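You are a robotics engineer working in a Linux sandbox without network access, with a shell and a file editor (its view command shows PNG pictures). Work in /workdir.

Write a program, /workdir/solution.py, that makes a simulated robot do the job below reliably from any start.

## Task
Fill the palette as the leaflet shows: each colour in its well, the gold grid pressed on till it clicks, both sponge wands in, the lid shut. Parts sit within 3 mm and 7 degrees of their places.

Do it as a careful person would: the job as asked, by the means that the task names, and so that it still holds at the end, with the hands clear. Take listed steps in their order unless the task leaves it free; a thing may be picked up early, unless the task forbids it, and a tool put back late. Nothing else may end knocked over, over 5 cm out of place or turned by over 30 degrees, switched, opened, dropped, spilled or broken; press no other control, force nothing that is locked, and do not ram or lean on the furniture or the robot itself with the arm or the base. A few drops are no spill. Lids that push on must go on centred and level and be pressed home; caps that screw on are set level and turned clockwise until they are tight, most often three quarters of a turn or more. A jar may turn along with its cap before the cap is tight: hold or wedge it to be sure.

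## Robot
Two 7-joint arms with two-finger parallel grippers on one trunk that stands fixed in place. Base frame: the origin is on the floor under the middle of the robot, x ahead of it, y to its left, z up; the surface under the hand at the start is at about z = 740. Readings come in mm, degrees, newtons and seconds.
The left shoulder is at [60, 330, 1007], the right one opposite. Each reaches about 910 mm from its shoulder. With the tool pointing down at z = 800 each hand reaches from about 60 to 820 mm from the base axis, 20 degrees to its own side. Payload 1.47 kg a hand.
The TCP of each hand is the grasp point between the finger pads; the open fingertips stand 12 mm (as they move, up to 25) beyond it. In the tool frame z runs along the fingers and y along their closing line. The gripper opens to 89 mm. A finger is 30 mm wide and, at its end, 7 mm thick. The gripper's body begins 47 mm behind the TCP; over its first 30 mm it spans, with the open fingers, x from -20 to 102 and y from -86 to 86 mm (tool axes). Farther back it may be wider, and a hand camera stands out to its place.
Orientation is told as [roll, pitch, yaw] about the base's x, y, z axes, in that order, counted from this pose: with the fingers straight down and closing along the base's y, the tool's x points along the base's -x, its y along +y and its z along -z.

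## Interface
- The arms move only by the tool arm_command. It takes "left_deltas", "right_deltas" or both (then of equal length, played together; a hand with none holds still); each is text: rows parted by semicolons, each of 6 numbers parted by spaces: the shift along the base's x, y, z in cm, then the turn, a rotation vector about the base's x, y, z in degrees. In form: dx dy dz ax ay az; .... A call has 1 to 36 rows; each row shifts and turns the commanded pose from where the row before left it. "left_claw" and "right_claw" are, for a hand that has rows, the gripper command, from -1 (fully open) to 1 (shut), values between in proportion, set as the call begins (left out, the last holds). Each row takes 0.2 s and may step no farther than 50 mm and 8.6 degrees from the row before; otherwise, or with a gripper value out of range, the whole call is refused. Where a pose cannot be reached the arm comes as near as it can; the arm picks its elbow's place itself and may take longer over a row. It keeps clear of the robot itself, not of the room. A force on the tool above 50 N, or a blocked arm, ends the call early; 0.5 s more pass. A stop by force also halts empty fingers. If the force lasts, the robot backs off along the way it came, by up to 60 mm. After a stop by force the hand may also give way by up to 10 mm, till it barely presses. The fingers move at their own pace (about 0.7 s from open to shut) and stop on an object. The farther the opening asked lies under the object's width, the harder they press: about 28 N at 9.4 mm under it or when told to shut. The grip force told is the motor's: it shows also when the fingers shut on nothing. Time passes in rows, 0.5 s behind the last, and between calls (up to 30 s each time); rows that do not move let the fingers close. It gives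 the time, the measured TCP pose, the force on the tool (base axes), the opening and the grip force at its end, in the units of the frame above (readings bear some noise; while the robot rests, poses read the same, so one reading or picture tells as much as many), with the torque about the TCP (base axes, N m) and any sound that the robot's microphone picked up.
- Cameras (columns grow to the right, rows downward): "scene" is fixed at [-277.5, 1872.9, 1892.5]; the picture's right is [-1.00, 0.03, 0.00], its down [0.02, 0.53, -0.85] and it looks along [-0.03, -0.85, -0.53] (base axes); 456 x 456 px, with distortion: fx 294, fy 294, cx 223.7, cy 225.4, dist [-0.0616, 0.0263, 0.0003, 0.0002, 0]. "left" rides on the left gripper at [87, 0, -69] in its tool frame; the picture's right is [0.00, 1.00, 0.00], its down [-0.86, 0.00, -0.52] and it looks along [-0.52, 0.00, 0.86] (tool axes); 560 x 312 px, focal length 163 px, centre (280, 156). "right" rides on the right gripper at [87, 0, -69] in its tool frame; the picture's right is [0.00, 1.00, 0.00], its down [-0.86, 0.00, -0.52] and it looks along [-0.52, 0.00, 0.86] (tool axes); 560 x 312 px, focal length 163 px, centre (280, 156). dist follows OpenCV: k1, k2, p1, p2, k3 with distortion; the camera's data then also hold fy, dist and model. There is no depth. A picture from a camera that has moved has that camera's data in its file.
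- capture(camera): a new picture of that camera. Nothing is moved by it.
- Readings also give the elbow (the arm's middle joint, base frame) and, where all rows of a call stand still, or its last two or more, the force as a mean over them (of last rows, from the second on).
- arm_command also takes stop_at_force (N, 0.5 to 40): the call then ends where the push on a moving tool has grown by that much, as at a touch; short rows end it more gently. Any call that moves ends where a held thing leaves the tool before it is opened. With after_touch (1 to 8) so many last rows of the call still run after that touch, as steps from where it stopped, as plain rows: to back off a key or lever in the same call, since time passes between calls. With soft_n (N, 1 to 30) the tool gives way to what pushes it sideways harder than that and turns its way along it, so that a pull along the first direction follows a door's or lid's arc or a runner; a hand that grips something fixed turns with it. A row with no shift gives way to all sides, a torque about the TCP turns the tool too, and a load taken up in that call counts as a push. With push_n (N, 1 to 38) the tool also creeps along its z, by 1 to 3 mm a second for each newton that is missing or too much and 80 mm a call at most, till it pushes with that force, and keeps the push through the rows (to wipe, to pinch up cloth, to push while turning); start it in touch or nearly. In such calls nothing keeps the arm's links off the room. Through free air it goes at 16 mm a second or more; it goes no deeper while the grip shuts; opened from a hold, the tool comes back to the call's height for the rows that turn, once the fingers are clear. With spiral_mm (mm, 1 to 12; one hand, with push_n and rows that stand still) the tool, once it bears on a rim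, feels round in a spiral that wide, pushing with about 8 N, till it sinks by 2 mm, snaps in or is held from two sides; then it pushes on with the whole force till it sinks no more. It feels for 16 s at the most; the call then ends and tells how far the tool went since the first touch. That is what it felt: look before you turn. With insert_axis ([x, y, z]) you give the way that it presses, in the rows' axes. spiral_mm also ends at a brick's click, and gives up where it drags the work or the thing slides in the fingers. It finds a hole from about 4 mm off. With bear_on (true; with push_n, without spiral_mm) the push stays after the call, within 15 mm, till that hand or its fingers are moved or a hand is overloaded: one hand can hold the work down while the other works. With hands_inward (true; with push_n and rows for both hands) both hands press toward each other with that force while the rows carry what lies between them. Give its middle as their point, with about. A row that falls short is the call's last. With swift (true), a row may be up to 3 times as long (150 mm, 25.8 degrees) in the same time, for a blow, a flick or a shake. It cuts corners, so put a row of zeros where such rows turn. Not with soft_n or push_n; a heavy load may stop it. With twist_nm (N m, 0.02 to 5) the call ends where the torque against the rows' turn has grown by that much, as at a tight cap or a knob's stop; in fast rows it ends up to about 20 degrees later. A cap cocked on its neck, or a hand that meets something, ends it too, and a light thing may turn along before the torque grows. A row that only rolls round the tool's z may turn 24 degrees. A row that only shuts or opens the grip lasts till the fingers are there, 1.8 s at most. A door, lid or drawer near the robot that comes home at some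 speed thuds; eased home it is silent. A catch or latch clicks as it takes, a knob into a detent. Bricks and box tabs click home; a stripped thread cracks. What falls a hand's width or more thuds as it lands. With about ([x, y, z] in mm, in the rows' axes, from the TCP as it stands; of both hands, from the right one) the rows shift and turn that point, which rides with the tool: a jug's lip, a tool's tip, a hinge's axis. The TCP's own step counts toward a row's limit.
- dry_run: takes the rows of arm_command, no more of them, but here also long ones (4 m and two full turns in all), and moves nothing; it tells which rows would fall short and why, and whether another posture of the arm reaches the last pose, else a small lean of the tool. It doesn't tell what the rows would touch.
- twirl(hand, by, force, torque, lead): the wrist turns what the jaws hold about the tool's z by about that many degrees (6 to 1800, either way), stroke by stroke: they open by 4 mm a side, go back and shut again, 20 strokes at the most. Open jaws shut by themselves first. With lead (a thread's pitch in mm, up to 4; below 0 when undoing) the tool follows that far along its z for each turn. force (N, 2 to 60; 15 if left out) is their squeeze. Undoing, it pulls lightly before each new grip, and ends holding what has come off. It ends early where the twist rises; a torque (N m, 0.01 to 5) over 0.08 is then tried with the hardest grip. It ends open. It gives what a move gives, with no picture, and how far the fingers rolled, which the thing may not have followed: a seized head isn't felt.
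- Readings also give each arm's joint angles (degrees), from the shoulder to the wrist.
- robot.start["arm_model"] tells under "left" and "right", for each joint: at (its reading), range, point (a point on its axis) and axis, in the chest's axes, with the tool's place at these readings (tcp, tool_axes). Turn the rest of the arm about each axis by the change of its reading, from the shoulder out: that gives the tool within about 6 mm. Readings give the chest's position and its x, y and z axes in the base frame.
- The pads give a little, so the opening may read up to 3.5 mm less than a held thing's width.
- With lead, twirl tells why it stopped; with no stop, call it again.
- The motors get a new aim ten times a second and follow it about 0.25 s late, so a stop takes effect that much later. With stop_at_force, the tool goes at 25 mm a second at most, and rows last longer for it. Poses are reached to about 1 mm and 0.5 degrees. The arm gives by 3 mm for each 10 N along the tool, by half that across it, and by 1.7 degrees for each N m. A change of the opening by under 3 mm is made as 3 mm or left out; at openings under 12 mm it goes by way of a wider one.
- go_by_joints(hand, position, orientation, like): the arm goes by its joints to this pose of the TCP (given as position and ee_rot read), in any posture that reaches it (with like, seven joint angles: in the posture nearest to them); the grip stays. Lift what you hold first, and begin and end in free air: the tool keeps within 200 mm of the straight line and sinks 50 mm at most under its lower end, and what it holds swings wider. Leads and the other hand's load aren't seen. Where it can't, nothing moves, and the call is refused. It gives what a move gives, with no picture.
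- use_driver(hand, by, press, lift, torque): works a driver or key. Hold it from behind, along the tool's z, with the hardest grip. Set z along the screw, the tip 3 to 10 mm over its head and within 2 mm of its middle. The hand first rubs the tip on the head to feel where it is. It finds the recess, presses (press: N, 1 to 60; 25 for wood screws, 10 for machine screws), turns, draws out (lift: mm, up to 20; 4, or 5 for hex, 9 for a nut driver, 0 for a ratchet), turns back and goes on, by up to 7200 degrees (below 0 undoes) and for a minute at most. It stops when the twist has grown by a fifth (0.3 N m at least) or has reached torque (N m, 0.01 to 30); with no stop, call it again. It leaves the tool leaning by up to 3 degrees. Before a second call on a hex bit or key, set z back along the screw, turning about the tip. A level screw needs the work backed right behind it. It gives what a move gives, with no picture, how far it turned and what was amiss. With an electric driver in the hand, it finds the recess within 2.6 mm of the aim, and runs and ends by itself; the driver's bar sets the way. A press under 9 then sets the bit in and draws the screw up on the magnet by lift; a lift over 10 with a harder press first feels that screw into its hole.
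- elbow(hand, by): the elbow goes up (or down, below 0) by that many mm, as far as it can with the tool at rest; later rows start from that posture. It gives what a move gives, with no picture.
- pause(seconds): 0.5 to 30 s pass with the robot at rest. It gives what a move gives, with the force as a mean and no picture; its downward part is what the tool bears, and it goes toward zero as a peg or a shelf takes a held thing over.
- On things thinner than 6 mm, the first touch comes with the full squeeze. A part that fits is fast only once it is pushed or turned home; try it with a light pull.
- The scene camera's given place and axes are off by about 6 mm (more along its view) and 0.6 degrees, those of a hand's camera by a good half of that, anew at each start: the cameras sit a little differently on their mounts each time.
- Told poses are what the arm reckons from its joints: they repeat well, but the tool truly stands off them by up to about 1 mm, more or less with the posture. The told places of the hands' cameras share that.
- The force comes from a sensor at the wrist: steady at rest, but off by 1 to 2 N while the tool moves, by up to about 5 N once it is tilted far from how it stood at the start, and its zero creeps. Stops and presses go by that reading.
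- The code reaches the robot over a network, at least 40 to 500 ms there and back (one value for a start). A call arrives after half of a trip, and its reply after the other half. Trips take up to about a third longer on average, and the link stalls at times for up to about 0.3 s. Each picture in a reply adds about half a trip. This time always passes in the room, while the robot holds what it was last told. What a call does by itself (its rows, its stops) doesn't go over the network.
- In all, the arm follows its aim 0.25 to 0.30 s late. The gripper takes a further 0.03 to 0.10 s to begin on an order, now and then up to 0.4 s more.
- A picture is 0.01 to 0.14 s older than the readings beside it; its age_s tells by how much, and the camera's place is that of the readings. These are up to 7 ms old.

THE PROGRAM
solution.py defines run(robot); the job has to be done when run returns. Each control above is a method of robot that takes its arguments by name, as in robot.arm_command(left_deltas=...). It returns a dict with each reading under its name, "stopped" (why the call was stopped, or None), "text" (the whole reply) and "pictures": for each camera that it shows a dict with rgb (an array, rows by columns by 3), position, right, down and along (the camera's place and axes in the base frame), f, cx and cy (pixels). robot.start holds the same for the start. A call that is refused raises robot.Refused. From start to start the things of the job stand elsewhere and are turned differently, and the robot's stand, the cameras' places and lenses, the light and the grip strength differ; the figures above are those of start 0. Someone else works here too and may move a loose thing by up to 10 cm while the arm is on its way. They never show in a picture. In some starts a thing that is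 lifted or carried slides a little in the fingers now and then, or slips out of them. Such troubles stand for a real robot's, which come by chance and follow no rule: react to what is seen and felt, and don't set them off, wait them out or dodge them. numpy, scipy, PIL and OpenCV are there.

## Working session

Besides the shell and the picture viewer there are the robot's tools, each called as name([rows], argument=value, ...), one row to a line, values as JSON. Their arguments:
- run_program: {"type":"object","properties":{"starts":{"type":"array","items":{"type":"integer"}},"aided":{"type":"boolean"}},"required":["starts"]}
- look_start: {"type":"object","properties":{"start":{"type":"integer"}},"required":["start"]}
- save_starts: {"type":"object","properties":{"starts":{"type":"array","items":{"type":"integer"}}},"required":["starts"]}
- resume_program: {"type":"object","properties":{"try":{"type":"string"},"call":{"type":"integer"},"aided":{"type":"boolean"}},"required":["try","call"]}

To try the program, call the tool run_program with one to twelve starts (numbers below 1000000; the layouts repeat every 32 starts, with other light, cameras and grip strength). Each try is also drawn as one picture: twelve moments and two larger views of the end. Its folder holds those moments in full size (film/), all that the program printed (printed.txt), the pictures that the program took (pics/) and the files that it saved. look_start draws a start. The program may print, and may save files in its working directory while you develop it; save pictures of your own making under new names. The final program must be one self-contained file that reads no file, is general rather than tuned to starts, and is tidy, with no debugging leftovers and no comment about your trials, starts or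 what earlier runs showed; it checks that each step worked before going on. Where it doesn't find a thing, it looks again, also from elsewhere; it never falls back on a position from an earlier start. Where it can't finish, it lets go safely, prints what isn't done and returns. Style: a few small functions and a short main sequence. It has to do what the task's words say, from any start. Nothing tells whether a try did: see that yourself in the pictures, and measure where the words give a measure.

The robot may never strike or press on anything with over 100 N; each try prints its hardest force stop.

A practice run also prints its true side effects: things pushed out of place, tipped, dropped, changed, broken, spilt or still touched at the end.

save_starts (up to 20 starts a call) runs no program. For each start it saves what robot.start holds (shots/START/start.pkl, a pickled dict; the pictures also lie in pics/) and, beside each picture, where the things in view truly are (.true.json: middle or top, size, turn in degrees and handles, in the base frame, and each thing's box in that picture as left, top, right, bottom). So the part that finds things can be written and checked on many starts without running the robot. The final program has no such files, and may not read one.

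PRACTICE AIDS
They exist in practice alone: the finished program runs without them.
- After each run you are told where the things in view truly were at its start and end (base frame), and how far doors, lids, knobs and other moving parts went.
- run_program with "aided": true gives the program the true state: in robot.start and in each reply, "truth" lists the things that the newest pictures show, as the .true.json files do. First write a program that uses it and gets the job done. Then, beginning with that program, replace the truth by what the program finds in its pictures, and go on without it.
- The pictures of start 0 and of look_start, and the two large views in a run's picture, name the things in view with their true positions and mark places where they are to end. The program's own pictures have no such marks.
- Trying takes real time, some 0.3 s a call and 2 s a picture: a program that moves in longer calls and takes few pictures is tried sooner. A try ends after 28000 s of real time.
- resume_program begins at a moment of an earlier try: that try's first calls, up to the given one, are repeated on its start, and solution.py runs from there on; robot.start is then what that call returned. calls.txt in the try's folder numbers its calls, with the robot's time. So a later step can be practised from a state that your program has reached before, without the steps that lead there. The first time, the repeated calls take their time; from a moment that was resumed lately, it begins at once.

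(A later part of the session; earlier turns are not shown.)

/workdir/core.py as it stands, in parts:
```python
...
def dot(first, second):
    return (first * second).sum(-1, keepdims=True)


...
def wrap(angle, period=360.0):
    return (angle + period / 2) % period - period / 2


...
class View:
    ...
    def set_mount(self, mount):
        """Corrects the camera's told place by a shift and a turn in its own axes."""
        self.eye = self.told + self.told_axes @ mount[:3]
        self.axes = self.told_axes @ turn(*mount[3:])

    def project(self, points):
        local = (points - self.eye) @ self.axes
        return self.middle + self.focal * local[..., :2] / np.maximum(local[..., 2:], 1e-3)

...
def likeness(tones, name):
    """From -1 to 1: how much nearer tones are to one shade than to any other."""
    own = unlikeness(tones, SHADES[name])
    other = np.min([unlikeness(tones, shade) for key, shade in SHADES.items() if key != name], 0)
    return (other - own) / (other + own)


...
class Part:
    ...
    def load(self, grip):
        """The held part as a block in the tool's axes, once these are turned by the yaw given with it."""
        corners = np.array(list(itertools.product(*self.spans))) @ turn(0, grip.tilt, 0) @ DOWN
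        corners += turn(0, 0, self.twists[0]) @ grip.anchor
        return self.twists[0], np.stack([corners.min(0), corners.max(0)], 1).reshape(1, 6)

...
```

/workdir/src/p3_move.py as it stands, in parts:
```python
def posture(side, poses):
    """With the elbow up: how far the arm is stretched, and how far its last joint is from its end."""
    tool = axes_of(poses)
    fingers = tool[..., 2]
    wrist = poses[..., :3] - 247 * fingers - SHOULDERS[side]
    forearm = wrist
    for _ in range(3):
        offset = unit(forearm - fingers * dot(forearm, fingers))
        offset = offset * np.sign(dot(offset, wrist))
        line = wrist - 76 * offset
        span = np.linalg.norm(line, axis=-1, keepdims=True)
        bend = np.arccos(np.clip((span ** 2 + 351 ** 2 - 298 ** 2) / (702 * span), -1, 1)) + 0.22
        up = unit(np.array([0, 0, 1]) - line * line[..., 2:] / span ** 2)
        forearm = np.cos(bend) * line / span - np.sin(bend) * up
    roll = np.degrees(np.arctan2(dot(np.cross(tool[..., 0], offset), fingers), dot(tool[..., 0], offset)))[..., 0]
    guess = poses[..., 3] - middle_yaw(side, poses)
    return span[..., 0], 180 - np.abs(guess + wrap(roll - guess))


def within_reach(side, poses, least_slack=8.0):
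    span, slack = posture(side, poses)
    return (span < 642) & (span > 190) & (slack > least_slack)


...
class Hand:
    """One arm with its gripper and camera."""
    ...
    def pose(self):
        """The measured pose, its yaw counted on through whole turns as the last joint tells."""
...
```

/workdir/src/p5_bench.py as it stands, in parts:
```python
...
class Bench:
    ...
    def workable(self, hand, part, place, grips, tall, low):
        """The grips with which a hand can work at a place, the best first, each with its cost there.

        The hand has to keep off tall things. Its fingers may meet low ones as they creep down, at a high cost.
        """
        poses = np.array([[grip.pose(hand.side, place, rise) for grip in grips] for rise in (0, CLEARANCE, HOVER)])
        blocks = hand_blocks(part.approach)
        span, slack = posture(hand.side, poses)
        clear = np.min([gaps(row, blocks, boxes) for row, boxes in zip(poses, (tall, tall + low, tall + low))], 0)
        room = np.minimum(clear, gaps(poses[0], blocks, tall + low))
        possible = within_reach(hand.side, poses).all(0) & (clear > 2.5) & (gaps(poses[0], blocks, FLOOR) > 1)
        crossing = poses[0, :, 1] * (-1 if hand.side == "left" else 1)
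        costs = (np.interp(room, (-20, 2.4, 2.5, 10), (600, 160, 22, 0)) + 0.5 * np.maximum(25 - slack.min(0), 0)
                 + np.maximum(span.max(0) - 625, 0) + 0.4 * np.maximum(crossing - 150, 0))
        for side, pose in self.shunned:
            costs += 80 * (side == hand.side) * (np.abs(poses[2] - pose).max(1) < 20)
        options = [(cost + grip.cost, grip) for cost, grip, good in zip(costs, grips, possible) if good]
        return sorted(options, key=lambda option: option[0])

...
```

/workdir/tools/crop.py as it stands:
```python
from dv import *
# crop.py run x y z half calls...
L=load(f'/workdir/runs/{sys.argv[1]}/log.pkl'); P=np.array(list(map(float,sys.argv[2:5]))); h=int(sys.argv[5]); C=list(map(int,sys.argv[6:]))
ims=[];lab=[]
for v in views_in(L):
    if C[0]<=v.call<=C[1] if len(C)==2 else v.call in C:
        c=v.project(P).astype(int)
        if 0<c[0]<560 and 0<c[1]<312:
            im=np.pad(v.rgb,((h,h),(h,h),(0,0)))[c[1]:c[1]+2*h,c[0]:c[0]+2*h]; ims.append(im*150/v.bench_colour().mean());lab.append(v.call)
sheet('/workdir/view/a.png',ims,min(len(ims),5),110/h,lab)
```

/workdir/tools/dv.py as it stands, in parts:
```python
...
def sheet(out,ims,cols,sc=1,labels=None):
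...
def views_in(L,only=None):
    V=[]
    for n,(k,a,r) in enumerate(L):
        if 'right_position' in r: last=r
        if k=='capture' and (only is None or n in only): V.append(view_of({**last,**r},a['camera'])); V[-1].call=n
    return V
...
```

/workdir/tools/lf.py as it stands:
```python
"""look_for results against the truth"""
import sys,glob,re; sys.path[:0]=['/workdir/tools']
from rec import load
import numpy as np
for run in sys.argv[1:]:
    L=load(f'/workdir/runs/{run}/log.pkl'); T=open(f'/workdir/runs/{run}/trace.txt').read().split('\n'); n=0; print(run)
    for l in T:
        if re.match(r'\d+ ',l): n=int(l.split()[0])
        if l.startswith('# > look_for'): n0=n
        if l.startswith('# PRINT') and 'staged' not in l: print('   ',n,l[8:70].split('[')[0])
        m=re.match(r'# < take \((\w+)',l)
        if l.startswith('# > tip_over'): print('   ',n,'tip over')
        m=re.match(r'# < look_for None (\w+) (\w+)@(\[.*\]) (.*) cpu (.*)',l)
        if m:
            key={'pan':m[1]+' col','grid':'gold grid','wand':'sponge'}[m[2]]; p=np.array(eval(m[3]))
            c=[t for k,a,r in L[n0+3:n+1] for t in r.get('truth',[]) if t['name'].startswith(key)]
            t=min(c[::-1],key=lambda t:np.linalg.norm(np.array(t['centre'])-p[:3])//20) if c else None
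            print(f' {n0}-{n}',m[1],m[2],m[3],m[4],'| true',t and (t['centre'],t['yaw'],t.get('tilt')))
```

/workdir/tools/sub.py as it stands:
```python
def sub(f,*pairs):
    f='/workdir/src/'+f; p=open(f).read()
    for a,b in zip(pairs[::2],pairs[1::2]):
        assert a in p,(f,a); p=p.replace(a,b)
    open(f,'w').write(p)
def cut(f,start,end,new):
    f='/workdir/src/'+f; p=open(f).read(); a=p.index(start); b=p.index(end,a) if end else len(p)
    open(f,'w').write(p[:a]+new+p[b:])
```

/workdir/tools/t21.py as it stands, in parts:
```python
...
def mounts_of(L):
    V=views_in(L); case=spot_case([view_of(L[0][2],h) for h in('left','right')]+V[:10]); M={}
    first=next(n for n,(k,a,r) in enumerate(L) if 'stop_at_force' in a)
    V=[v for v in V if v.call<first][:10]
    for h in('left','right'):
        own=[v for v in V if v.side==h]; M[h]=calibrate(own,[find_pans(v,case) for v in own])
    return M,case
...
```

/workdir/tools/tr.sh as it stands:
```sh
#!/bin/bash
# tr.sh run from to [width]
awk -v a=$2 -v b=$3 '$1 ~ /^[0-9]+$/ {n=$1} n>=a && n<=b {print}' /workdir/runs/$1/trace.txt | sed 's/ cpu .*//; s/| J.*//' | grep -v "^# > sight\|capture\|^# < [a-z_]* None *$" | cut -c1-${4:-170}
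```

View /workdir/view/a.png

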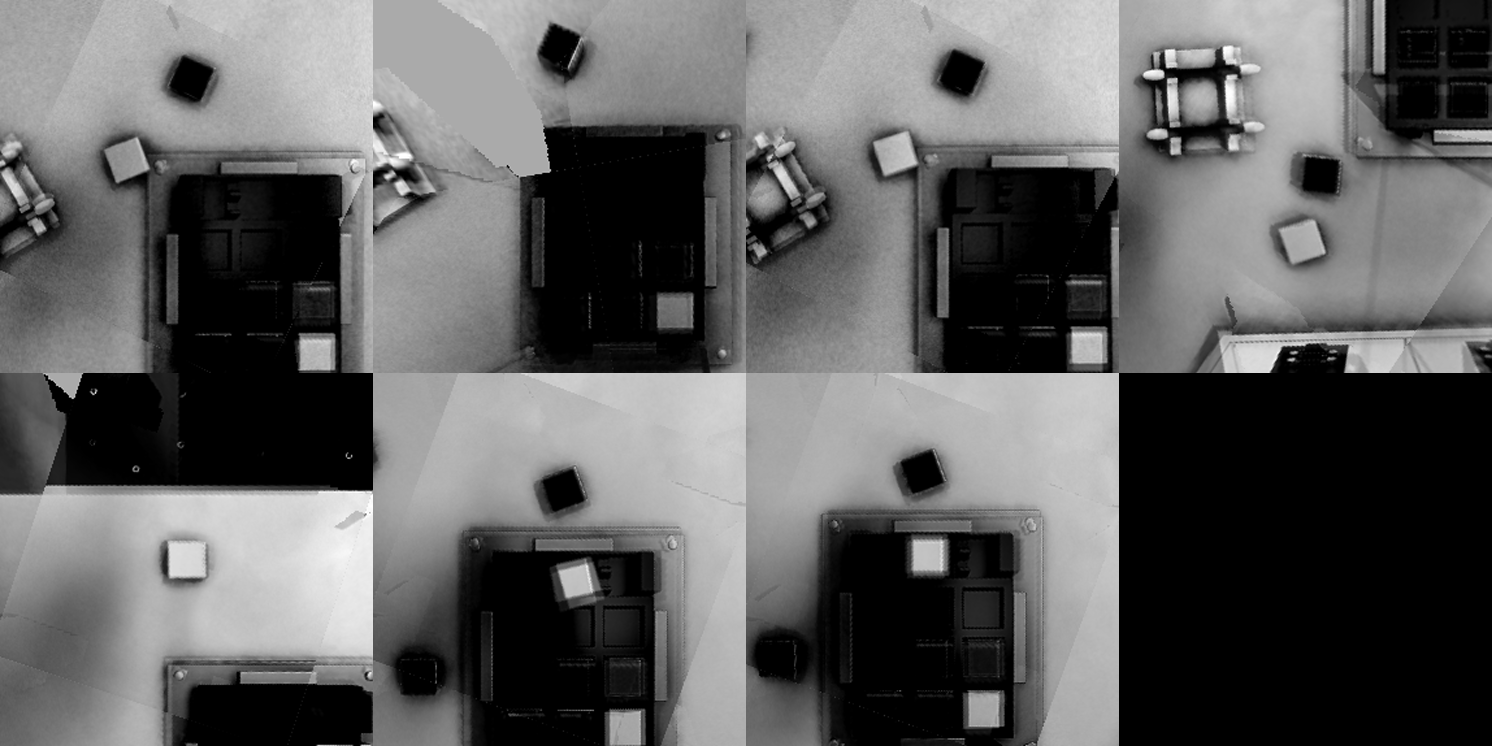

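```bash
cd /workdir && tools/tr.sh 024_start4 289 340 200 | grep -v "^3[01][0-9] \|^32[0-9] " | head -40; echo; tools/tr.sh 024_start2 404 480 230 | grep -v "^4[4-6][0-9] arm" | head -70; python tools/crop.py 024_start4 508 -124 756 60 300 308
```

```text
# < look_for None brown pan@[512.5, -118.7, 758.0, 12.0] face down
# > take . brown pan@[512.5, -118.7, 758.0, 12.0]
290 arm r 35 claw=0.01 579.8 [512.8,-119.9,812.7] [-0.2,-0.1,90.3] F[0.5,-0.1,0.0] w 43.7   
291 arm r 3  581.0 [513.1,-119.9,793.8] [-0.2,-0.1,90.4] F[0.4,-0.3,0.0] w 43.7   
292 arm r 11 saf=4.0 583.9 [513.2,-120.0,778.5] [-0.1,-0.1,89.9] F[0.4,-0.3,0.0] w 43.7   
293 arm r 2  584.9 [512.9,-119.9,777.6] [-0.1,-0.1,89.9] F[0.6,-0.3,0.0] w 43.7   
294 arm r 2  586.0 [512.7,-117.8,777.6] [-0.1,-0.1,89.9] F[0.6,-0.2,0.0] w 43.7   
295 arm r 2  587.0 [512.6,-119.5,777.4] [0.3,0.5,90.4] F[0.5,-0.3,-0.1] w 43.7   
296 arm r 3 claw=0.55 589.0 [512.7,-119.3,779.2] [0.2,0.4,90.4] F[1.6,-0.3,2.4] w 27.3   
297 arm r 4  590.1 [512.2,-119.5,800.8] [0.2,0.4,89.9] F[0.2,-0.3,0.3] w 20.3 STOP 3 (right hand): the held thing left the tool; the commanded pose   
# PRINT the right hand was stopped in row 3 (right hand): the held thing left the tool
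# > recover .
298 arm r 3 claw=0.55 591.3 [512.3,-119.4,800.9] [0.2,0.4,89.9] F[0.5,-0.2,-0.2] w 20.3   
299 arm r 3 claw=0.28 592.8 [512.3,-119.4,800.9] [0.2,0.4,89.9] F[0.5,-0.2,-0.2] w 32.4   
# > look_for . brown pan@None
330 arm r 5 claw=-1.0 654.5 [585.1,-119.8,829.1] [-0.1,0.3,0.2] F[0.5,-0.2,0.0] w 88.9   
# < look_for None brown pan@[507.2, -123.5, 754.0, 0.0] face down
# > take . brown pan@[507.2, -123.5, 754.0, 0.0]
332 arm r 13 claw=0.01 665.5 [506.4,-123.9,807.4] [0.1,0.0,-90.2] F[0.4,-0.1,-0.1] w 44.1   
333 arm r 3  666.8 [506.8,-122.8,788.2] [0.1,0.0,-90.1] F[0.6,-0.1,0.0] w 44.1   
334 arm r 10 saf=4.0 669.4 [507.0,-122.9,774.7] [0.2,0.0,-90.1] F[-0.1,-0.6,2.2] w 44.1   
335 arm r 2  670.5 [507.0,-122.9,774.7] [0.2,0.0,-90.1] F[-0.2,-0.6,2.7] w 44.1   
336 arm r 2  671.5 [507.6,-123.0,774.6] [0.0,0.0,-90.0] F[0.0,0.7,3.5] w 44.5   
337 arm r 2  672.6 [508.0,-123.1,774.3] [0.1,0.0,-90.0] F[0.4,0.5,4.6] w 44.5   
338 arm r 3 claw=0.55 674.0 [509.0,-123.2,777.5] [-0.1,-0.2,-89.9] F[-1.3,-0.6,12.1] w 29.6   
339 arm r 4  675.1 [504.7,-124.0,798.7] [-0.2,0.3,-89.9] F[0.3,0.0,0.1] w 16.4 STOP 3 (right hand): the held thing left the tool; the commanded pose   
# PRINT the right hand was stopped in row 3 (right hand): the held thing left the tool
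# > recover .
340 arm r 3 claw=0.55 676.3 [504.8,-124.1,798.8] [-0.3,0.3,-89.9] F[0.4,-0.3,-0.1] w 19.9   

# < look_for None blue pan@[783.5, -193.9, 748.0, 18.0] face down
# > take . blue pan@[783.5, -193.9, 748.0, 18.0]
405 arm r 30 claw=0.01 741.1 [766.7,-199.3,806.0] [0.0,24.8,-162.1] F[-0.4,-0.5,0.8] w 43.9   
406 arm r 3  742.4 [775.3,-196.0,786.5] [-0.1,24.7,-162.0] F[-0.3,-0.1,1.1] w 43.9   
407 arm r 17 saf=4.0 746.3 [781.6,-195.1,768.7] [-0.1,24.7,-162.0] F[-0.1,0.2,1.9] w 44.4 STOP 16 (right hand): the force on the tool changed by as much as was   
408 arm r 1  747.1 [781.1,-195.1,768.7] [-0.1,24.9,-162.1] F[0.9,-0.4,3.0] w 43.9   
409 arm r 2  748.2 [781.2,-194.0,770.6] [0.2,25.3,-161.9] F[-0.1,-0.1,1.0] w 43.9   
410 arm r 2  749.2 [782.7,-194.5,771.7] [-0.1,24.8,-162.1] F[0.2,-0.2,1.4] w 43.9   
411 arm r 3 claw=0.55 750.7 [782.7,-194.5,771.9] [-0.1,24.8,-162.1] F[0.0,-0.3,1.3] w 28.1   
412 arm r 5  752.4 [767.3,-199.0,805.2] [0.0,25.1,-162.0] F[-0.2,-0.1,0.9] w 28.1   
# < take (right,None,None) 
# > lay_aside . right
# > set_down . right G([-9.2, 0.0, 22.1],270,25,0.0) [536.2, -188.4, 748.0, 0.1]
413 arm r 17  758.0 [537.1,-205.2,804.7] [0.0,24.9,-90.0] F[-0.1,0.2,0.7] w 28.1   
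414 arm r 29 saf=3.0 764.3 [537.1,-190.0,771.8] [0.0,24.9,-90.0] F[-0.4,0.3,1.5] w 28.1 STOP 28 (right hand): the force on the tool changed by as much as was   
415 arm r 1  765.2 [537.2,-190.1,771.7] [0.0,24.9,-90.0] F[-0.7,0.4,3.6] w 28.1   
# > release right G([-9.2, 0.0, 22.1],270,25,0.0) [536.2, -188.4, 748.0, 0.1]
416 arm r 3 claw=0.28 766.4 [536.8,-190.3,770.5] [0.0,24.9,-90.0] F[-0.4,0.3,1.2] w 31.9   
417 arm r 5  768.1 [536.4,-206.2,804.7] [0.0,24.9,-90.1] F[0.4,0.2,0.9] w 31.9   
# > take . blue pan@[536.2, -188.4, 748.0, 0.1]
418 go_ r 1  769.8 [536.6,-206.3,804.4] [0.0,24.9,-90.0] F[0.1,-0.3,0.8] w 31.9   
419 arm r 13 claw=0.01 773.2 [488.7,-195.6,802.9] [15.1,34.6,-139.4] F[-0.3,-0.4,1.1] w 43.9   
420 go_ r 1  774.2 [488.5,-195.1,802.6] [15.0,34.6,-139.3] F[-0.6,-0.1,0.8] w 43.9   
421 arm r 4 claw=0.01 775.7 [477.9,-193.7,802.0] [14.3,43.8,-152.0] F[-0.4,-0.3,1.0] w 43.9   
422 go_ r 1  776.7 [477.7,-193.8,801.8] [14.2,43.7,-152.0] F[-0.5,-0.5,1.4] w 43.9   
423 arm r 4 claw=0.01 778.2 [465.4,-190.3,801.5] [8.6,53.8,-166.9] F[-0.3,-0.5,1.8] w 43.9   
424 go_ r 1  781.0 [465.7,-190.0,801.6] [8.8,53.9,-166.9] F[-0.2,-0.6,1.6] w 43.9   
425 arm r 3 claw=0.01 782.3 [456.8,-188.9,800.6] [0.0,59.8,-179.9] F[-0.5,-0.8,1.6] w 43.9   
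426 arm r 5  784.0 [490.5,-189.1,782.0] [0.1,59.8,-179.8] F[-0.8,-0.7,1.3] w 43.9   
427 arm r 23 saf=4.0 788.8 [510.6,-188.5,764.9] [-0.1,59.8,-179.9] F[-0.6,-0.4,2.0] w 43.9 STOP 21 (right hand): the force on the tool changed by as much as was   
428 arm r 1  789.7 [510.5,-188.6,764.8] [-0.2,60.0,179.9] F[-0.3,-0.5,4.7] w 43.9   
429 arm r 2  790.8 [516.7,-188.9,765.5] [-0.3,60.0,179.9] F[-0.5,-0.8,1.5] w 43.9   
430 arm r 2  791.8 [516.8,-187.9,766.4] [-0.3,60.0,179.9] F[-0.7,-0.8,1.3] w 43.9   
431 arm r 2  792.9 [516.6,-189.0,766.4] [0.7,59.9,-179.3] F[-0.6,-0.7,1.3] w 43.9   
432 arm r 3 claw=0.55 794.6 [516.6,-189.0,766.4] [0.7,59.9,-179.3] F[-0.5,-0.7,1.3] w 28.1   
433 arm r 7  796.6 [457.7,-189.3,800.3] [-0.2,60.0,179.9] F[-0.7,-0.4,1.1] w 28.1   
# < take (right,G([-6.1, 0.0, 26.2],180,-30,0.0),[536.2, -188.4, 754.0, 0.1]) 
# > set_down . right G([-6.1, 0.0, 26.2],180,-30,0.0) [536.2, -188.4, 754.0, 0.1]
434 go_ r 1  797.6 [457.8,-189.3,800.1] [-0.2,60.0,179.9] F[-0.6,-0.7,1.2] w 28.1   
435 arm r 4  799.2 [475.6,-188.6,802.3] [0.0,46.7,-179.7] F[-0.7,-0.2,1.4] w 28.1   
436 arm r 3  800.3 [475.5,-188.7,802.1] [0.0,46.7,-179.7] F[-0.6,-0.5,1.1] w 28.1   
437 arm r 3  801.4 [475.5,-188.7,802.2] [0.0,46.7,-179.7] F[-0.7,-0.4,1.3] w 28.1   
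438 arm r 3  802.4 [475.5,-188.7,802.2] [0.0,46.7,-179.7] F[-0.5,-0.3,1.3] w 28.1   
# PRINT the right hand fell short of a pose
# > recover .
439 arm r 3 claw=0.55 803.7 [475.5,-188.7,802.2] [0.0,46.7,-179.7] F[-0.9,-0.5,1.4] w 28.1   
# > lay_aside . right
# > set_down . right G([-6.1, 0.0, 26.2],180,60,0.0) [440.1, -140.6, 748.0, 0.1]
442 go_ r 1  807.9 [386.7,-152.7,802.8] [0.2,56.3,-179.8] F[-0.6,-0.4,1.2] w 28.1   
# > release right G([-6.1, 0.0, 26.2],180,60,0.0) [440.1, -140.6, 748.0, 0.1]
# > take . blue pan@[440.1, -140.6, 748.0, 0.1]
448 go_ r 1  822.6 [364.3,-140.8,797.8] [0.2,59.9,-179.7] F[-0.5,-0.4,1.0] w 31.9   
450 go_ r 1  830.0 [374.7,-130.1,799.5] [-4.4,52.5,165.4] F[-0.2,-0.6,1.0] w 43.9   
452 go_ r 1  834.9 [425.9,-76.2,801.2] [5.0,50.2,109.1] F[0.1,-1.5,-0.3] w 43.9   
# PRINT the right hand fell short of a pose
# > recover .
# > look_for . blue pan@None
459 go_ r 1  842.8 [430.5,-72.8,801.0] [3.8,53.2,102.3] F[0.1,-1.5,-0.1] w 48.0   
461 go_ r 1  846.0 [432.3,-90.8,812.1] [-3.9,38.6,91.2] F[0.1,-1.4,0.1] w 88.8   
466 go_ r 1  853.4 [439.8,-139.9,840.1] [0.2,0.1,161.4] F[0.0,0.2,0.4] w 88.8   
468 go_ r 1  856.8 [440.7,-140.5,839.9] [-0.2,0.0,-138.8] F[0.0,0.0,0.2] w 88.8   
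470 go_ r 1  859.2 [439.9,-140.6,840.1] [0.2,0.1,-115.9] F[-0.1,-0.3,0.1] w 88.8   
471 arm r 2 claw=-1.0 860.2 [439.9,-140.4,839.8] [-0.2,0.1,-108.5] F[0.0,-0.2,0.5] w 88.8   
473 go_ r 1  861.3 [439.9,-140.4,839.9] [-0.1,0.1,-108.5] F[0.0,-0.1,0.4] w 88.8   
474 arm r 4 claw=-1.0 862.4 [438.1,-140.2,839.5] [-0.1,0.1,-97.8] F[-0.1,-0.4,0.3] w 88.8   
475 arm r 4 claw=-1.0 863.4 [437.8,-139.2,839.9] [0.5,-0.1,-97.5] F[0.3,-0.2,0.2] w 88.8   
476 arm r 4 claw=-1.0 864.5 [437.9,-140.2,839.6] [0.3,0.0,-97.5] F[0.0,0.0,0.3] w 88.8   
477 arm r 4 claw=-1.0 865.6 [438.3,-140.2,840.1] [0.4,0.0,-97.7] F[0.1,-0.4,0.1] w 88.8   
# PRINT the right hand fell short of a pose
478 go_ r 1  875.9 [438.1,-140.6,840.2] [0.3,0.3,-97.8] F[0.2,-0.4,0.4] w 88.8   
```

View /workdir/view/a.png

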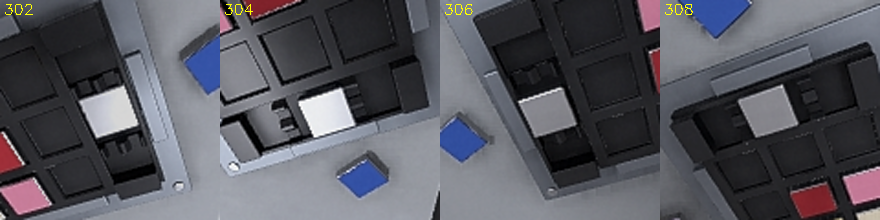

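```bash
cd /workdir && awk '$1 ~ /^[0-9]+$/ && (($1>=417 && $1<=438) || ($1>=446 && $1<=478) || ($1>=505 && $1<=522))' runs/024_start2/trace.txt | grep -v capture | sed 's/F\[.*| J/ J/' | awk '{print $1,$2,$(NF-2),$(NF-1),$NF}' | column -c 200; awk '$1 ~ /^[0-9]+$/ && (($1>=407 && $1<=426))' runs/024_start1/trace.txt | grep -v capture | sed 's/F\[.*| J/ J/' | awk '{print $1,$2,$(NF-2),$(NF-1),$NF}' | column -c 200; python -c "
import pickle;d=pickle.load(open('shots/0/start.pkl','rb'));print(d['arm_model']['right']['range'])"
```

```text
[[-175.0, 175.0], [-116.0, 118.0], [-175.0, 175.0], [-3.0, 181.0], [-175.0, 175.0], [-95.0, 178.0], [-175.0, 175.0]]bash: column: command not found
bash: column: command not found
```

```bash
cd /workdir && cat > tools/jt.py <<'E'
import sys; sys.path[:0]=['/workdir/tools']
from rec import load
L=load(f'/workdir/runs/{sys.argv[1]}/log.pkl'); R=list(map(int,sys.argv[2:]))
for a,b in zip(R[::2],R[1::2]):
  for n in range(a,b+1):
    k,x,r=L[n]; h=x.get('hand') or ('left' if 'left_deltas' in x else 'right')
    if h+'_position' in r: print(n,k[:2],*[round(v) for v in r[h+'_position']],'/',*[round(v) for v in r[h+'_ee_rot']],'J',*[round(v) for v in r[h+'_joint angles']],end=' || ' if n%2 else '\n')
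  print()
E
python tools/jt.py 024_start2 417 426 433 438 447 478 505 520; python tools/jt.py 024_start1 407 424
```

```text
417 ar 536 -206 805 / 0 25 -90 J 0 18 6 125 37 40 -113 || 418 go 537 -206 804 / 0 25 -90 J 32 21 -26 123 50 47 -121
419 ar 489 -196 803 / 15 35 -139 J 69 15 -45 138 155 5 -162 || 420 go 488 -195 803 / 15 35 -139 J 75 16 -50 138 149 7 -154
421 ar 478 -194 802 / 14 44 -152 J 101 29 -71 144 167 15 -146 || 422 go 478 -194 802 / 14 44 -152 J 103 32 -72 145 164 16 -140
423 ar 465 -190 802 / 9 54 -167 J 116 50 -74 149 176 20 -119 || 424 go 466 -190 802 / 9 54 -167 J 144 112 -61 157 144 48 -30
425 ar 457 -189 801 / 0 60 -180 J 146 107 -57 155 146 35 -24 || 426 ar 490 -189 782 / 0 60 -180 J 141 115 -57 149 150 39 -23

433 ar 458 -189 800 / 0 60 180 J 146 108 -57 155 147 35 -23 || 434 go 458 -189 800 / 0 60 180 J 146 107 -57 155 147 35 -24
435 ar 476 -189 802 / 0 47 -180 J 139 117 -70 156 134 62 -19 || 436 ar 476 -189 802 / 0 47 -180 J 139 117 -70 156 134 62 -19
437 ar 476 -189 802 / 0 47 -180 J 139 117 -70 156 134 62 -19 || 438 ar 476 -189 802 / 0 47 -180 J 139 117 -70 156 134 62 -19

447 ar 364 -141 798 / 0 60 -180 J 161 86 -53 158 128 14 -4 || 448 go 364 -141 798 / 0 60 -180 J 161 86 -53 158 128 14 -4
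449 ar 375 -130 800 / -4 52 166 J 158 88 -63 158 100 26 21 || 450 go 375 -130 800 / -4 52 165 J 71 30 1 154 78 -54 8
451 ar 426 -77 801 / 5 50 109 J 50 68 8 62 138 -91 -36 || 452 go 426 -76 801 / 5 50 109 J 54 68 -1 61 145 -89 -40
453 ar 431 -73 801 / 4 54 102 J 63 81 -35 43 175 -95 -55 || 454 ar 430 -72 801 / 3 53 102 J 63 81 -35 43 175 -95 -54
455 ar 430 -74 800 / 4 54 102 J 63 81 -35 44 174 -95 -54 || 456 ar 430 -73 801 / 4 53 102 J 63 81 -34 43 174 -95 -54
457 ar 430 -73 801 / 4 53 102 J 63 81 -34 43 174 -95 -54 || 458 ar 430 -73 801 / 4 53 102 J 63 81 -34 43 174 -95 -54
459 go 430 -73 801 / 4 53 102 J 63 81 -34 43 174 -95 -54 || 460 ar 432 -91 812 / -4 39 91 J 62 61 -26 69 172 -78 -45
461 go 432 -91 812 / -4 39 91 J 41 58 14 72 141 -84 -25 || 462 ar 440 -140 840 / 0 0 71 J 7 30 27 101 163 -53 -30
464 ar 440 -140 840 / 0 0 161 J -8 37 50 103 146 -57 -106
466 go 440 -140 840 / 0 0 161 J 6 31 29 101 162 -53 -119
467 ar 441 -141 840 / 0 0 -139 J -13 41 58 103 140 -59 -161 || 468 go 441 -140 840 / 0 0 -139 J -14 42 60 104 138 -60 -159
469 ar 440 -140 840 / 0 0 -116 J -20 50 72 106 127 -66 -172 || 470 go 440 -141 840 / 0 0 -116 J -20 49 71 106 128 -66 -173
471 ar 440 -140 840 / 0 0 -108 J -22 57 79 107 120 -72 -176 || 473 go 440 -140 840 / 0 0 -108 J -22 57 79 107 120 -72 -176 || 474 ar 438 -140 840 / 0 0 -98 J -24 84 98 110 99 -95 -176
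475 ar 438 -139 840 / 0 0 -98 J -24 83 97 110 98 -95 -175 || 476 ar 438 -140 840 / 0 0 -98 J -24 84 98 110 98 -95 -175
477 ar 438 -140 840 / 0 0 -98 J -24 84 98 110 98 -95 -175 || 478 go 438 -141 840 / 0 0 -98 J -69 -32 94 135 42 51 -87

505 go 635 -68 829 / 0 0 0 J 6 42 26 83 -20 59 -144 || 506 ar 365 -140 802 / 0 60 -180 J 56 0 -2 166 -118 52 165
507 ar 399 -140 782 / 0 60 180 J 52 8 -5 160 -126 52 170 || 508 ar 418 -140 765 / 0 60 180 J 54 14 -9 156 -130 52 173
509 ar 418 -140 765 / 0 60 180 J 54 14 -9 156 -130 52 173 || 510 ar 425 -139 767 / 0 60 180 J 53 14 -9 155 -132 51 173
511 ar 424 -140 767 / 0 60 180 J 53 14 -9 155 -131 52 173 || 512 ar 425 -140 767 / 1 60 -180 J 53 14 -9 155 -131 51 172
513 ar 425 -140 768 / 0 60 -180 J 53 14 -9 155 -131 51 172 || 514 ar 366 -139 801 / 0 60 -180 J 57 0 -4 165 -119 52 165
515 ar 483 -140 806 / 0 -30 -180 J 30 34 -12 98 16 79 10 || 516 ar 466 -140 775 / 0 -30 -180 J 30 34 -12 103 17 73 10
517 ar 466 -140 775 / 0 -30 -180 J 30 34 -12 103 17 73 10 || 518 ar 467 -140 774 / 0 -30 -180 J 30 34 -12 103 17 73 10
519 ar 486 -140 807 / 0 -30 -180 J 29 34 -12 97 16 79 10 || 520 ar 405 -139 818 / 0 0 -180 J 42 1 -13 144 0 35 29

407 ar 441 -245 770 / 0 15 90 J 21 11 -3 141 -24 35 128 || 408 ar 440 -245 769 / 0 15 90 J 21 11 -4 141 -24 35 128
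409 ar 440 -236 802 / 0 15 90 J 22 6 -2 140 -21 41 127 || 410 ar 439 -162 801 / 0 60 90 J 44 38 1 105 -38 89 155
411 ar 439 -195 782 / 0 60 90 J 42 37 0 110 -40 84 156 || 412 ar 440 -215 765 / 0 60 90 J 41 38 -2 113 -42 81 157
413 ar 440 -215 765 / 0 60 90 J 41 38 -2 113 -42 81 157 || 414 ar 439 -221 766 / 0 60 90 J 41 37 -2 114 -42 80 157
415 ar 441 -222 767 / 0 60 90 J 41 36 -2 114 -42 80 157 || 416 ar 439 -220 767 / 0 60 90 J 41 37 -2 114 -42 80 157
417 ar 439 -220 767 / 0 60 90 J 41 37 -2 114 -42 80 157 || 418 ar 440 -162 801 / 1 60 91 J 45 38 0 104 -38 89 154
419 ar 440 -279 808 / 0 -30 90 J 5 5 -10 143 46 46 48 || 420 ar 441 -261 775 / 0 -30 90 J 6 10 -8 143 53 41 43
421 ar 441 -261 775 / 0 -30 90 J 6 10 -8 143 53 41 43 || 422 ar 440 -262 774 / 0 -30 90 J 6 10 -8 143 53 41 43
423 ar 440 -281 807 / 0 -30 90 J 5 5 -10 143 46 46 47 || 424 ar 440 -202 818 / 0 0 90 J 19 2 0 142 0 36 109
```

```bash
cd /workdir && python - <<'E'
import sys; sys.path[:0]=['tools']
from sub import *
sub('p3_move.py','''    """With the elbow up: how far the arm is stretched, and how far its last joint is from its end."""''',
'''    """With the elbow up: how far the arm is stretched, and how far its wrist is from a joint's end or from straight."""''',
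'''    return span[..., 0], 180 - np.abs(guess + wrap(roll - guess))
''','''    crook = np.degrees(np.arcsin(-dot(fingers, np.sin(bend) * line / span + np.cos(bend) * up)))[..., 0]
    return span[..., 0], np.minimum(180 - np.abs(guess + wrap(roll - guess)), 2 * crook - 24)
''')
E
cat > tools/t31.py <<'E'
from dv import *
import glob
out=[]
for run in sorted(glob.glob('runs/02[34]_*')):
    for n,(k,a,r) in enumerate(load(run+'/log.pkl')):
        for h in('left','right'):
            if h+'_deltas' in a:
                J=np.radians(r[h+'_joint angles']); H=Hand.__new__(Hand); H.side=h; H.reply=r; p=H.pose()
                out.append((run[5:],n,h[0],np.degrees(np.arcsin(np.sin(J[5])*np.cos(J[4]))),(posture(h,p)[1]+24)/2,p.round(),np.degrees(J).round()))
A=[o for o in out if o[0].startswith('023')]
for o in sorted(A,key=lambda o:o[3])[:400:25]: print(*o[:3],round(o[3]),round(o[4]),o[5],o[6])
print()
for o in out:
    if o[0]=='024_start2' and o[1] in(417,419,421,423,425,506,508,515,520) or o[0]=='024_start1' and o[1] in(410,419,424): print(*o[:3],round(o[3]),round(o[4]),o[5],o[6])
E
python tools/t31.py
```

```text
023_start116 193 l -7 -10 [507.  24. 768. 180.  -0. -45.] [  50.   26.  -12.  125. -107.   24.  142.]
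023_start101 278 r 14 14 [547. -71. 791. -90.  -0. -20.] [ 36.  23.  -8. 125. -25.  16. -37.]
023_start117 267 r 21 18 [ 367. -297.  764.   -5.    0.   -0.] [  13.   -3.   -7.  162.   -1.   21. -168.]
023_start113 197 r 22 22 [ 388. -400.  764.  -95.   -0.    0.] [ -3.   1.  -9. 157.  -0.  22. -97.]
023_start113 199 r 23 23 [ 388. -401.  767.  -95.   -0.    0.] [ -3.   0.  -9. 157.  -0.  23. -97.]
023_start117 187 r 24 24 [ 412. -347.  767.  -63.    0.    0.] [  -6.    3.    4.  153.    0.   24. -120.]
023_start125 104 r 26 27 [ 517. -185.  770. -270.   15.    0.] [ 36.  22. -23. 127.  42.  36.  70.]
023_start124 212 r 27 27 [ 462. -310.  767.  -92.    0.    0.] [-28.  12.  30. 143. -13.  27. -75.]
023_start122 191 l 27 28 [469. 218. 763.  99.   0.   0.] [ 31.  15. -15. 138.   8.  28. -72.]
023_start99 187 r 28 28 [ 454. -172.  767. -138.   -0.   -0.] [ 33.  14. -10. 139.   5.  28. -24.]
023_start117 67 r 28 28 [342. -16. 768.  -8.   0.   0.] [  48.   13.    0.  139.   -0.   28. -124.]
023_start113 74 r 29 25 [ 447. -144.  768.   -0.    0.    0.] [  19.   14.    6.  138.   -3.   29. -152.]
023_start127 88 r 29 29 [ 472. -214.  768.  -45.   -0.    0.] [  11.   14.    4.  137.   -2.   29. -118.]
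023_start120 368 r 30 30 [ 487. -300.  776. -309.   -0.    0.] [ 27.  14. -22. 137.  10.  30. 126.]
023_start99 48 r 30 30 [ 391. -306.  801.  -54.    0.   -0.] [  -4.   -7.    9.  157.    3.   30. -124.]
023_start117 181 r 31 31 [ 412. -347.  801.  -63.    0.    0.] [  -6.   -3.    4.  153.    1.   31. -121.]

024_start1 410 r 52 25 [ 439. -162.  801. -270.  -60.   -0.] [ 44.  38.   1. 105. -38.  89. 155.]
024_start1 419 r 30 30 [ 440. -279.  808. -270.   30.   -0.] [  5.   5. -10. 143.  46.  46.  48.]
024_start1 424 r 36 36 [ 440. -202.  818. -270.   -0.    0.] [ 19.   2.  -0. 142.  -0.  36. 109.]
024_start2 417 r 31 30 [ 536. -206.  805.  -90.   25.   -0.] [   0.   18.    6.  125.   37.   40. -113.]
024_start2 419 r -5 -29 [ 489. -196.  803. -144.   10.  -36.] [  69.   15.  -45.  138.  155.    5. -162.]
024_start2 421 r -15 -43 [ 478. -194.  802. -158.    6.  -45.] [ 101.   29.  -71.  144.  167.   15. -146.]
024_start2 423 r -20 -50 [ 465. -190.  802. -171.    2.  -54.] [ 116.   50.  -74.  149.  176.   20. -119.]
024_start2 425 r -29 -51 [ 457. -189.  801. -180.    0.  -60.] [146. 107. -57. 155. 146.  35. -24.]
024_start2 506 r -22 -22 [ 365. -140.  802. -180.   -0.  -60.] [  56.   -0.   -2.  166. -118.   52.  165.]
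024_start2 508 r -31 -32 [ 418. -140.  765. -180.   -0.  -60.] [  54.   14.   -9.  156. -130.   52.  173.]
024_start2 515 r 71 74 [ 483. -140.  806. -180.    0.   30.] [ 30.  34. -12.  98.  16.  79.  10.]
024_start2 520 r 35 35 [ 405. -139.  818. -180.    0.   -0.] [ 42.   1. -13. 144.   0.  35.  29.]
```

```bash
cd /workdir && python - <<'E'
import sys; sys.path[:0]=['tools']
from sub import *
sub('p3_move.py','''    """With the elbow up: how far the arm is stretched, and how far its wrist is from a joint's end or from straight."""''',
'''    """With the elbow up: the arm's stretch, how far its last joint is from its end, and how far its wrist bends down."""''',
'''np.minimum(180 - np.abs(guess + wrap(roll - guess)), 2 * crook - 24)''','180 - np.abs(guess + wrap(roll - guess)), crook',
'''    span, slack = posture(side, poses)
    return (span < 642) & (span > 190) & (slack > least_slack)''','''    span, slack, crook = posture(side, poses)
    return (span < 642) & (span > 190) & (slack > least_slack) & (crook > -15)''')
sub('p5_bench.py','span, slack = posture(hand.side, poses)','span, slack, crook = posture(hand.side, poses)',
'+ np.maximum(span.max(0) - 625, 0) + 0.4','+ np.maximum(span.max(0) - 625, 0) + 5 * np.maximum(15 - crook.min(0), 0) + 0.4')
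E
python tools/dv.py; tools/tr.sh 024_start1 660 668 200;  python tools/tru.py 024_start1 sponge 660 715; timeout 500 python tools/plan1.py
```

```text
# < look_for None outer wand@[592.1, -207.1, 756.0, 80.0] askew
# > take . outer wand@[592.1, -207.1, 756.0, 80.0]
661 arm r 14 claw=0.64 1553.8 [597.0,-208.2,812.2] [-12.1,-0.1,-100.0] F[0.4,0.0,-0.1] w 15.5   
662 arm r 3  1555.4 [597.0,-208.1,793.5] [-12.0,-0.1,-100.0] F[0.3,0.2,-0.1] w 15.5   
663 arm r 12 saf=4.0 1558.8 [597.4,-208.4,776.4] [-12.0,0.0,-100.0] F[0.5,0.4,-0.3] w 15.5   
664 arm r 2  1560.2 [597.4,-208.4,776.5] [-12.0,-0.1,-100.0] F[0.4,0.2,-0.4] w 15.5   
665 arm r 2  1561.6 [596.1,-207.4,776.4] [-12.0,-0.1,-100.0] F[0.4,0.5,-0.2] w 15.5   
666 arm r 2  1563.0 [597.3,-207.5,776.4] [-12.0,-0.1,-100.0] F[0.3,0.4,-0.1] w 15.5   
667 arm r 3 claw=1.0 1564.8 [597.2,-208.4,776.4] [-12.0,-0.1,-100.0] F[0.3,0.2,-0.4] w 6.0   
668 arm r 5  1566.8 [597.1,-208.6,812.8] [-12.0,-0.1,-100.0] F[0.3,0.1,-0.3] w 6.0   
# < take (right,G([0.4, 0.0, 21.0],180,0.0,0.0),[503.5, -119.8, 754.5, 90.1]) 
# > lay_aside . right
# PRINT no free spot for the outer wand
# > recover .
660 [592.0, -205.0, 755.0] 128.0 107 | 660 [516.0, -118.0, 754.0] 180.0 90 | 661 [592.0, -205.0, 755.0] 128.0 107 | 661 [516.0, -118.0, 754.0] 180.0 90 | 662 [592.0, -205.0, 755.0] 128.0 107 | 662 [516.0, -118.0, 754.0] 180.0 90 | 663 [592.0, -205.0, 755.0] 128.0 107 | 663 [516.0, -118.0, 754.0] 180.0 90 | 664 [592.0, -205.0, 755.0] 128.0 107 | 664 [516.0, -118.0, 754.0] 180.0 90 | 665 [592.0, -205.0, 755.0] 128.0 107 | 665 [516.0, -118.0, 754.0] 180.0 90 | 666 [592.0, -205.0, 755.0] 128.0 107 | 666 [516.0, -118.0, 754.0] 180.0 90 | 667 [592.0, -206.0, 755.0] 134.0 106 | 667 [516.0, -118.0, 754.0] 180.0 90 | 668 [592.0, -206.0, 792.0] 134.0 106 | 668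 [516.0, -118.0, 754.0] 180.0 90 | 669 [592.0, -206.0, 792.0] 134.0 106 | 669 [516.0, -118.0, 754.0] 180.0 90 | 670 [595.0, -207.0, 804.0] 134.0 106 | 670 [516.0, -118.0, 754.0] 180.0 90 | 671 [595.0, -207.0, 805.0] 134.0 106 | 671 [516.0, -118.0, 754.0] 180.0 90 | 672 [597.0, -207.0, 815.0] 134.0 106 | 672 [516.0, -118.0, 754.0] 180.0 90 | 673 [597.0, -207.0, 815.0] 134.0 106 | 673 [516.0, -118.0, 754.0] 180.0 90 | 674 [599.0, -207.0, 824.0] 134.0 106 | 674 [516.0, -118.0, 754.0] 180.0 90 | 675 [599.0, -207.0, 824.0] 134.0 106 | 675 [516.0, -118.0, 754.0] 180.0 90 | 676 [601.0, -207.0, 832.0] 134.0 106 | 676 [516.0, -118.0, 754.0] 180.0 90 | 677 [601.0, -207.0, 832.0] 134.0 106 | 677 [516.0, -118.0, 754.0] 180.0 90 | 678 [602.0, -207.0, 838.0] 134.0 106 | 678 [516.0, -118.0, 754.0] 180.0 90 | 679 [602.0, -207.0, 838.0] 134.0 106 | 679 [516.0, -118.0, 754.0] 180.0 90 | 680 [603.0, -208.0, 844.0] 134.0 106 | 680 [516.0, -118.0, 754.0] 180.0 90 | 681 [603.0, -208.0, 844.0] 134.0 106 | 681 [516.0, -118.0, 754.0] 180.0 90 | 682 [604.0, -208.0, 848.0] 134.0 106 | 682 [516.0, -118.0, 754.0] 180.0 90 | 683 [604.0, -208.0, 848.0] 134.0 106 | 683 [516.0, -118.0, 754.0] 180.0 90 | 684 [605.0, -208.0, 852.0] 134.0 106 | 684 [516.0, -118.0, 754.0] 180.0 90 | 685 [605.0, -208.0, 852.0] 134.0 106 | 685 [516.0, -118.0, 754.0] 180.0 90 | 686 [606.0, -208.0, 856.0] 134.0 106 | 686 [516.0, -118.0, 754.0] 180.0 90 | 687 [606.0, -208.0, 856.0] 134.0 106 | 687 [516.0, -118.0, 754.0] 180.0 90 | 688 [606.0, -208.0, 859.0] 134.0 106 | 688 [516.0, -118.0, 754.0] 180.0 90 | 689 [606.0, -208.0, 859.0] 134.0 106 | 689 [516.0, -118.0, 754.0] 180.0 90 | 690 [607.0, -208.0, 861.0] 134.0 106 | 690 [516.0, -118.0, 754.0] 180.0 90 | 691 [607.0, -208.0, 861.0] 134.0 106 | 691 [516.0, -118.0, 754.0] 180.0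 90 | 692 [607.0, -208.0, 863.0] 134.0 106 | 692 [516.0, -118.0, 754.0] 180.0 90 | 693 [607.0, -208.0, 863.0] 134.0 106 | 693 [516.0, -118.0, 754.0] 180.0 90 | 694 [608.0, -208.0, 864.0] 134.0 106 | 694 [516.0, -118.0, 754.0] 180.0 90 | 695 [608.0, -208.0, 864.0] 134.0 106 | 695 [516.0, -118.0, 754.0] 180.0 90 | 696 [608.0, -208.0, 866.0] 134.0 106 | 696 [516.0, -118.0, 754.0] 180.0 90 | 697 [608.0, -208.0, 866.0] 134.0 106 | 697 [516.0, -118.0, 754.0] 180.0 90 | 698 [608.0, -208.0, 867.0] 134.0 106 | 698 [516.0, -118.0, 754.0] 180.0 90 | 699 [608.0, -208.0, 867.0] 134.0 106 | 699 [516.0, -118.0, 754.0] 180.0 90 | 700 [609.0, -208.0, 868.0] 134.0 106 | 700 [516.0, -118.0, 754.0] 180.0 90 | 701 [609.0, -208.0, 868.0] 135.0 106 | 701 [516.0, -118.0, 754.0] 180.0 90 | 702 [609.0, -208.0, 869.0] 135.0 106 | 702 [516.0, -118.0, 754.0] 180.0 90 | 703 [609.0, -208.0, 869.0] 135.0 106 | 703 [516.0, -118.0, 754.0] 180.0 90 | 704 [609.0, -208.0, 870.0] 135.0 106 | 704 [516.0, -118.0, 754.0] 180.0 90 | 705 [609.0, -208.0, 870.0] 135.0 106 | 705 [516.0, -118.0, 754.0] 180.0 90 | 706 [609.0, -208.0, 871.0] 135.0 106 | 706 [516.0, -118.0, 754.0] 180.0 90 | 707 [609.0, -208.0, 871.0] 135.0 106 | 707 [516.0, -118.0, 754.0] 180.0 90 | 708 [609.0, -209.0, 872.0] 135.0 106 | 708 [516.0, -118.0, 754.0] 180.0 90 | 709 [609.0, -209.0, 872.0] 135.0 106 | 709 [516.0, -118.0, 754.0] 180.0 90 | 710 [609.0, -209.0, 873.0] 135.0 106 | 710 [516.0, -118.0, 754.0] 180.0 90 | 711 [609.0, -208.0, 754.0] 135.0 106 | 711 [516.0, -118.0, 754.0] 180.0 90 | 712 [609.0, -208.0, 754.0] 135.0 106 | 712 [516.0, -118.0, 754.0] 180.0 90 | 713 [609.0, -208.0, 754.0] 135.0 106 | 713 [516.0, -118.0, 754.0] 180.0 90 | 714 [609.0, -208.0, 754.0] 135.0 106 | 714 [516.0, -118.0, 754.0] 180.0 90 | 715 [609.0, -208.0, 754.0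] 135.0 106 | 715 [516.0, -118.0, 754.0] 180.0 90 | 
0 right at [ 543. -204.] tilt 60 yaw -228 | stand, sweep True 0
2 right at [ 441. -109.] tilt 60 yaw -270 | stand, sweep True 0
4 right at [501.  79.] tilt 0 yaw -159 | right at [414. -48.] tilt 60 yaw -270 | stand, sweep True 1
6 right at [474.  80.] tilt 60 yaw -187 | stand, sweep True 0
8 left at [418. 121.] tilt 60 yaw 11 | stand, sweep True 0
10 right at [ 388. -280.] tilt 60 yaw -35 | stand, sweep True 0
12 right at [401. -71.] tilt 60 yaw -254 | stand, sweep True 0
14 right at [341.  63.] tilt 60 yaw -233 | stand, sweep True 0
16 right at [511. 134.] tilt 0 yaw -24 | right at [484.  50.] tilt 0 yaw -270 | right at [484.  50.] tilt 0 yaw -270 2
18 right at [ 521. -255.] tilt 60 yaw -223 | stand, sweep True 0
20 left at [550. 175.] tilt 0 yaw 113 | left at [510.   0.] tilt 0 yaw 90 | right at [414. -96.] tilt 60 yaw -270 | stand, sweep True 2
22 right at [ 413. -315.] tilt 0 yaw -314 | right at [ 364. -166.] tilt 60 yaw -270 | stand, sweep True 1
26 left at [513.  60.] tilt 60 yaw 251 | stand, sweep True 0
28 right at [433. -23.] tilt 60 yaw -262 | stand, sweep True 0
30 right at [494. 126.] tilt 0 yaw -282 | right at [364. -22.] tilt 60 yaw -270 | stand, sweep True 1
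```

```bash
cd /workdir && cat > tools/t32.py <<'E'
from dv import *
from t21 import mounts_of
ims=[]
for run,a,b,P,c in(('024_start1',242,252,(748,-67),'brown'),('024_start4',697,707,(729,-62),'brown')):
    L=load(f'/workdir/runs/{run}/log.pkl'); M,case=mounts_of(L)
    V=[v for v in views_in(L) if a<=v.call<=b][:4]
    for v in V:
        v.set_mount(M[v.side]); im=v.rgb.copy(); m=likeness(v.tone,c)>0.3; im[m]=(0,255,255)
        cv2.circle(im,tuple(v.project(np.array([*P,756.])).astype(int).tolist()),10,(255,0,0),1); ims.append(im)
sheet('view/a.png',ims,4,0.7)
E
python tools/t32.py; python tools/lf.py 024_start4 | tail -3; tools/tr.sh 024_start4 509 530 200
```

```text
 738-763 brown pan [617.8, -68.0, 768.0, 0.0] face down | true ([494.0, -105.0, 770.0], 129.0, 92)
    775 the fingers missed the brown pan
    775 Not done, as a step failed again and again: the brown pan is n
509 arm r 4  1051.5 [506.3,-108.9,804.9] [0.3,-25.3,-90.1] F[0.4,-0.6,-0.8] w 30.4 STOP 4 (right hand): the held thing left the tool; the commanded pose   
# PRINT the right hand was stopped in row 4 (right hand): the held thing left the tool
# > recover .
510 arm r 3 claw=0.55 1052.7 [506.3,-108.9,804.8] [0.2,-25.3,-90.0] F[0.3,-0.5,-0.6] w 30.4   
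511 arm r 4  1054.2 [506.0,-94.0,835.5] [0.2,-25.3,-90.0] F[0.1,-0.5,-0.3] w 19.9   
# > lay_aside . right
# > set_down . right G([8.6, 0.0, 24.8],270,-25,0.0) [413.8, -47.9, 748.0, 0.0]
512 arm r 5  1056.1 [413.1,-29.4,807.5] [0.2,-25.3,-90.0] F[0.3,-0.2,-0.1] w 19.9   
513 arm r 29 saf=3.0 1062.5 [413.6,-47.0,770.1] [0.0,-24.8,-90.0] F[0.4,-0.3,-0.1] w 19.9   
# > release right G([8.6, 0.0, 24.8],270,-25,0.0) [413.8, -47.9, 748.0, 0.0]
514 arm r 3 claw=0.28 1064.0 [413.4,-46.8,770.2] [0.0,-24.8,-90.0] F[0.4,-0.3,-0.2] w 32.0   
515 arm r 5  1065.6 [413.3,-30.9,803.7] [0.0,-24.8,-90.0] F[0.5,-0.3,-0.1] w 32.0   
# > take . brown pan@[413.8, -47.9, 748.0, 0.0]
516 arm r 12 claw=0.01 1068.9 [413.9,-125.4,802.5] [0.2,59.7,-89.9] F[0.6,-0.2,0.2] w 44.1   
517 arm r 5  1070.5 [413.3,-92.6,782.7] [-0.2,59.8,-90.1] F[0.6,-0.4,0.1] w 44.1   
518 arm r 23 saf=4.0 1075.1 [413.3,-72.8,765.2] [-0.2,59.8,-90.2] F[0.6,-0.4,0.5] w 44.1 STOP 20 (right hand): the force on the tool changed by as much as was   
519 arm r 1  1076.0 [413.4,-72.8,765.2] [-0.2,59.9,-90.1] F[0.0,-0.9,3.1] w 44.1   
520 arm r 2  1077.0 [414.5,-67.6,766.5] [-0.3,59.8,-90.2] F[0.3,-0.3,0.0] w 44.1   
521 arm r 2  1078.1 [413.2,-67.8,766.9] [0.6,60.4,-89.5] F[0.4,-0.3,0.0] w 44.1   
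522 arm r 2  1079.1 [414.3,-67.3,767.0] [-0.2,59.8,-90.2] F[0.3,-0.3,0.1] w 44.1   
523 arm r 3 claw=0.55 1080.6 [414.3,-67.3,767.0] [-0.2,59.8,-90.2] F[0.2,-0.3,0.0] w 19.9   
# PRINT the fingers missed the brown pan
# > recover .
524 arm r 3 claw=0.28 1082.0 [414.3,-67.3,767.0] [-0.2,59.8,-90.2] F[0.3,-0.3,0.0] w 32.0   
525 arm r 4  1083.5 [413.8,-95.1,783.2] [-0.2,59.8,-90.2] F[0.4,-0.4,0.1] w 32.0   
# > look_for . brown pan@None
526 arm r 35 claw=-1.0 1091.2 [413.8,-48.9,839.9] [-0.4,0.1,83.7] F[0.6,-0.4,0.0] w 88.9   
528 arm r 13 claw=-1.0 1094.6 [414.0,-48.5,840.1] [-0.1,0.2,173.8] F[0.6,-0.2,-0.1] w 88.9   
530 go_ r 1  1096.6 [414.0,-48.4,840.1] [-0.1,0.0,173.8] F[0.6,-0.3,0.0] w 88.9   
```

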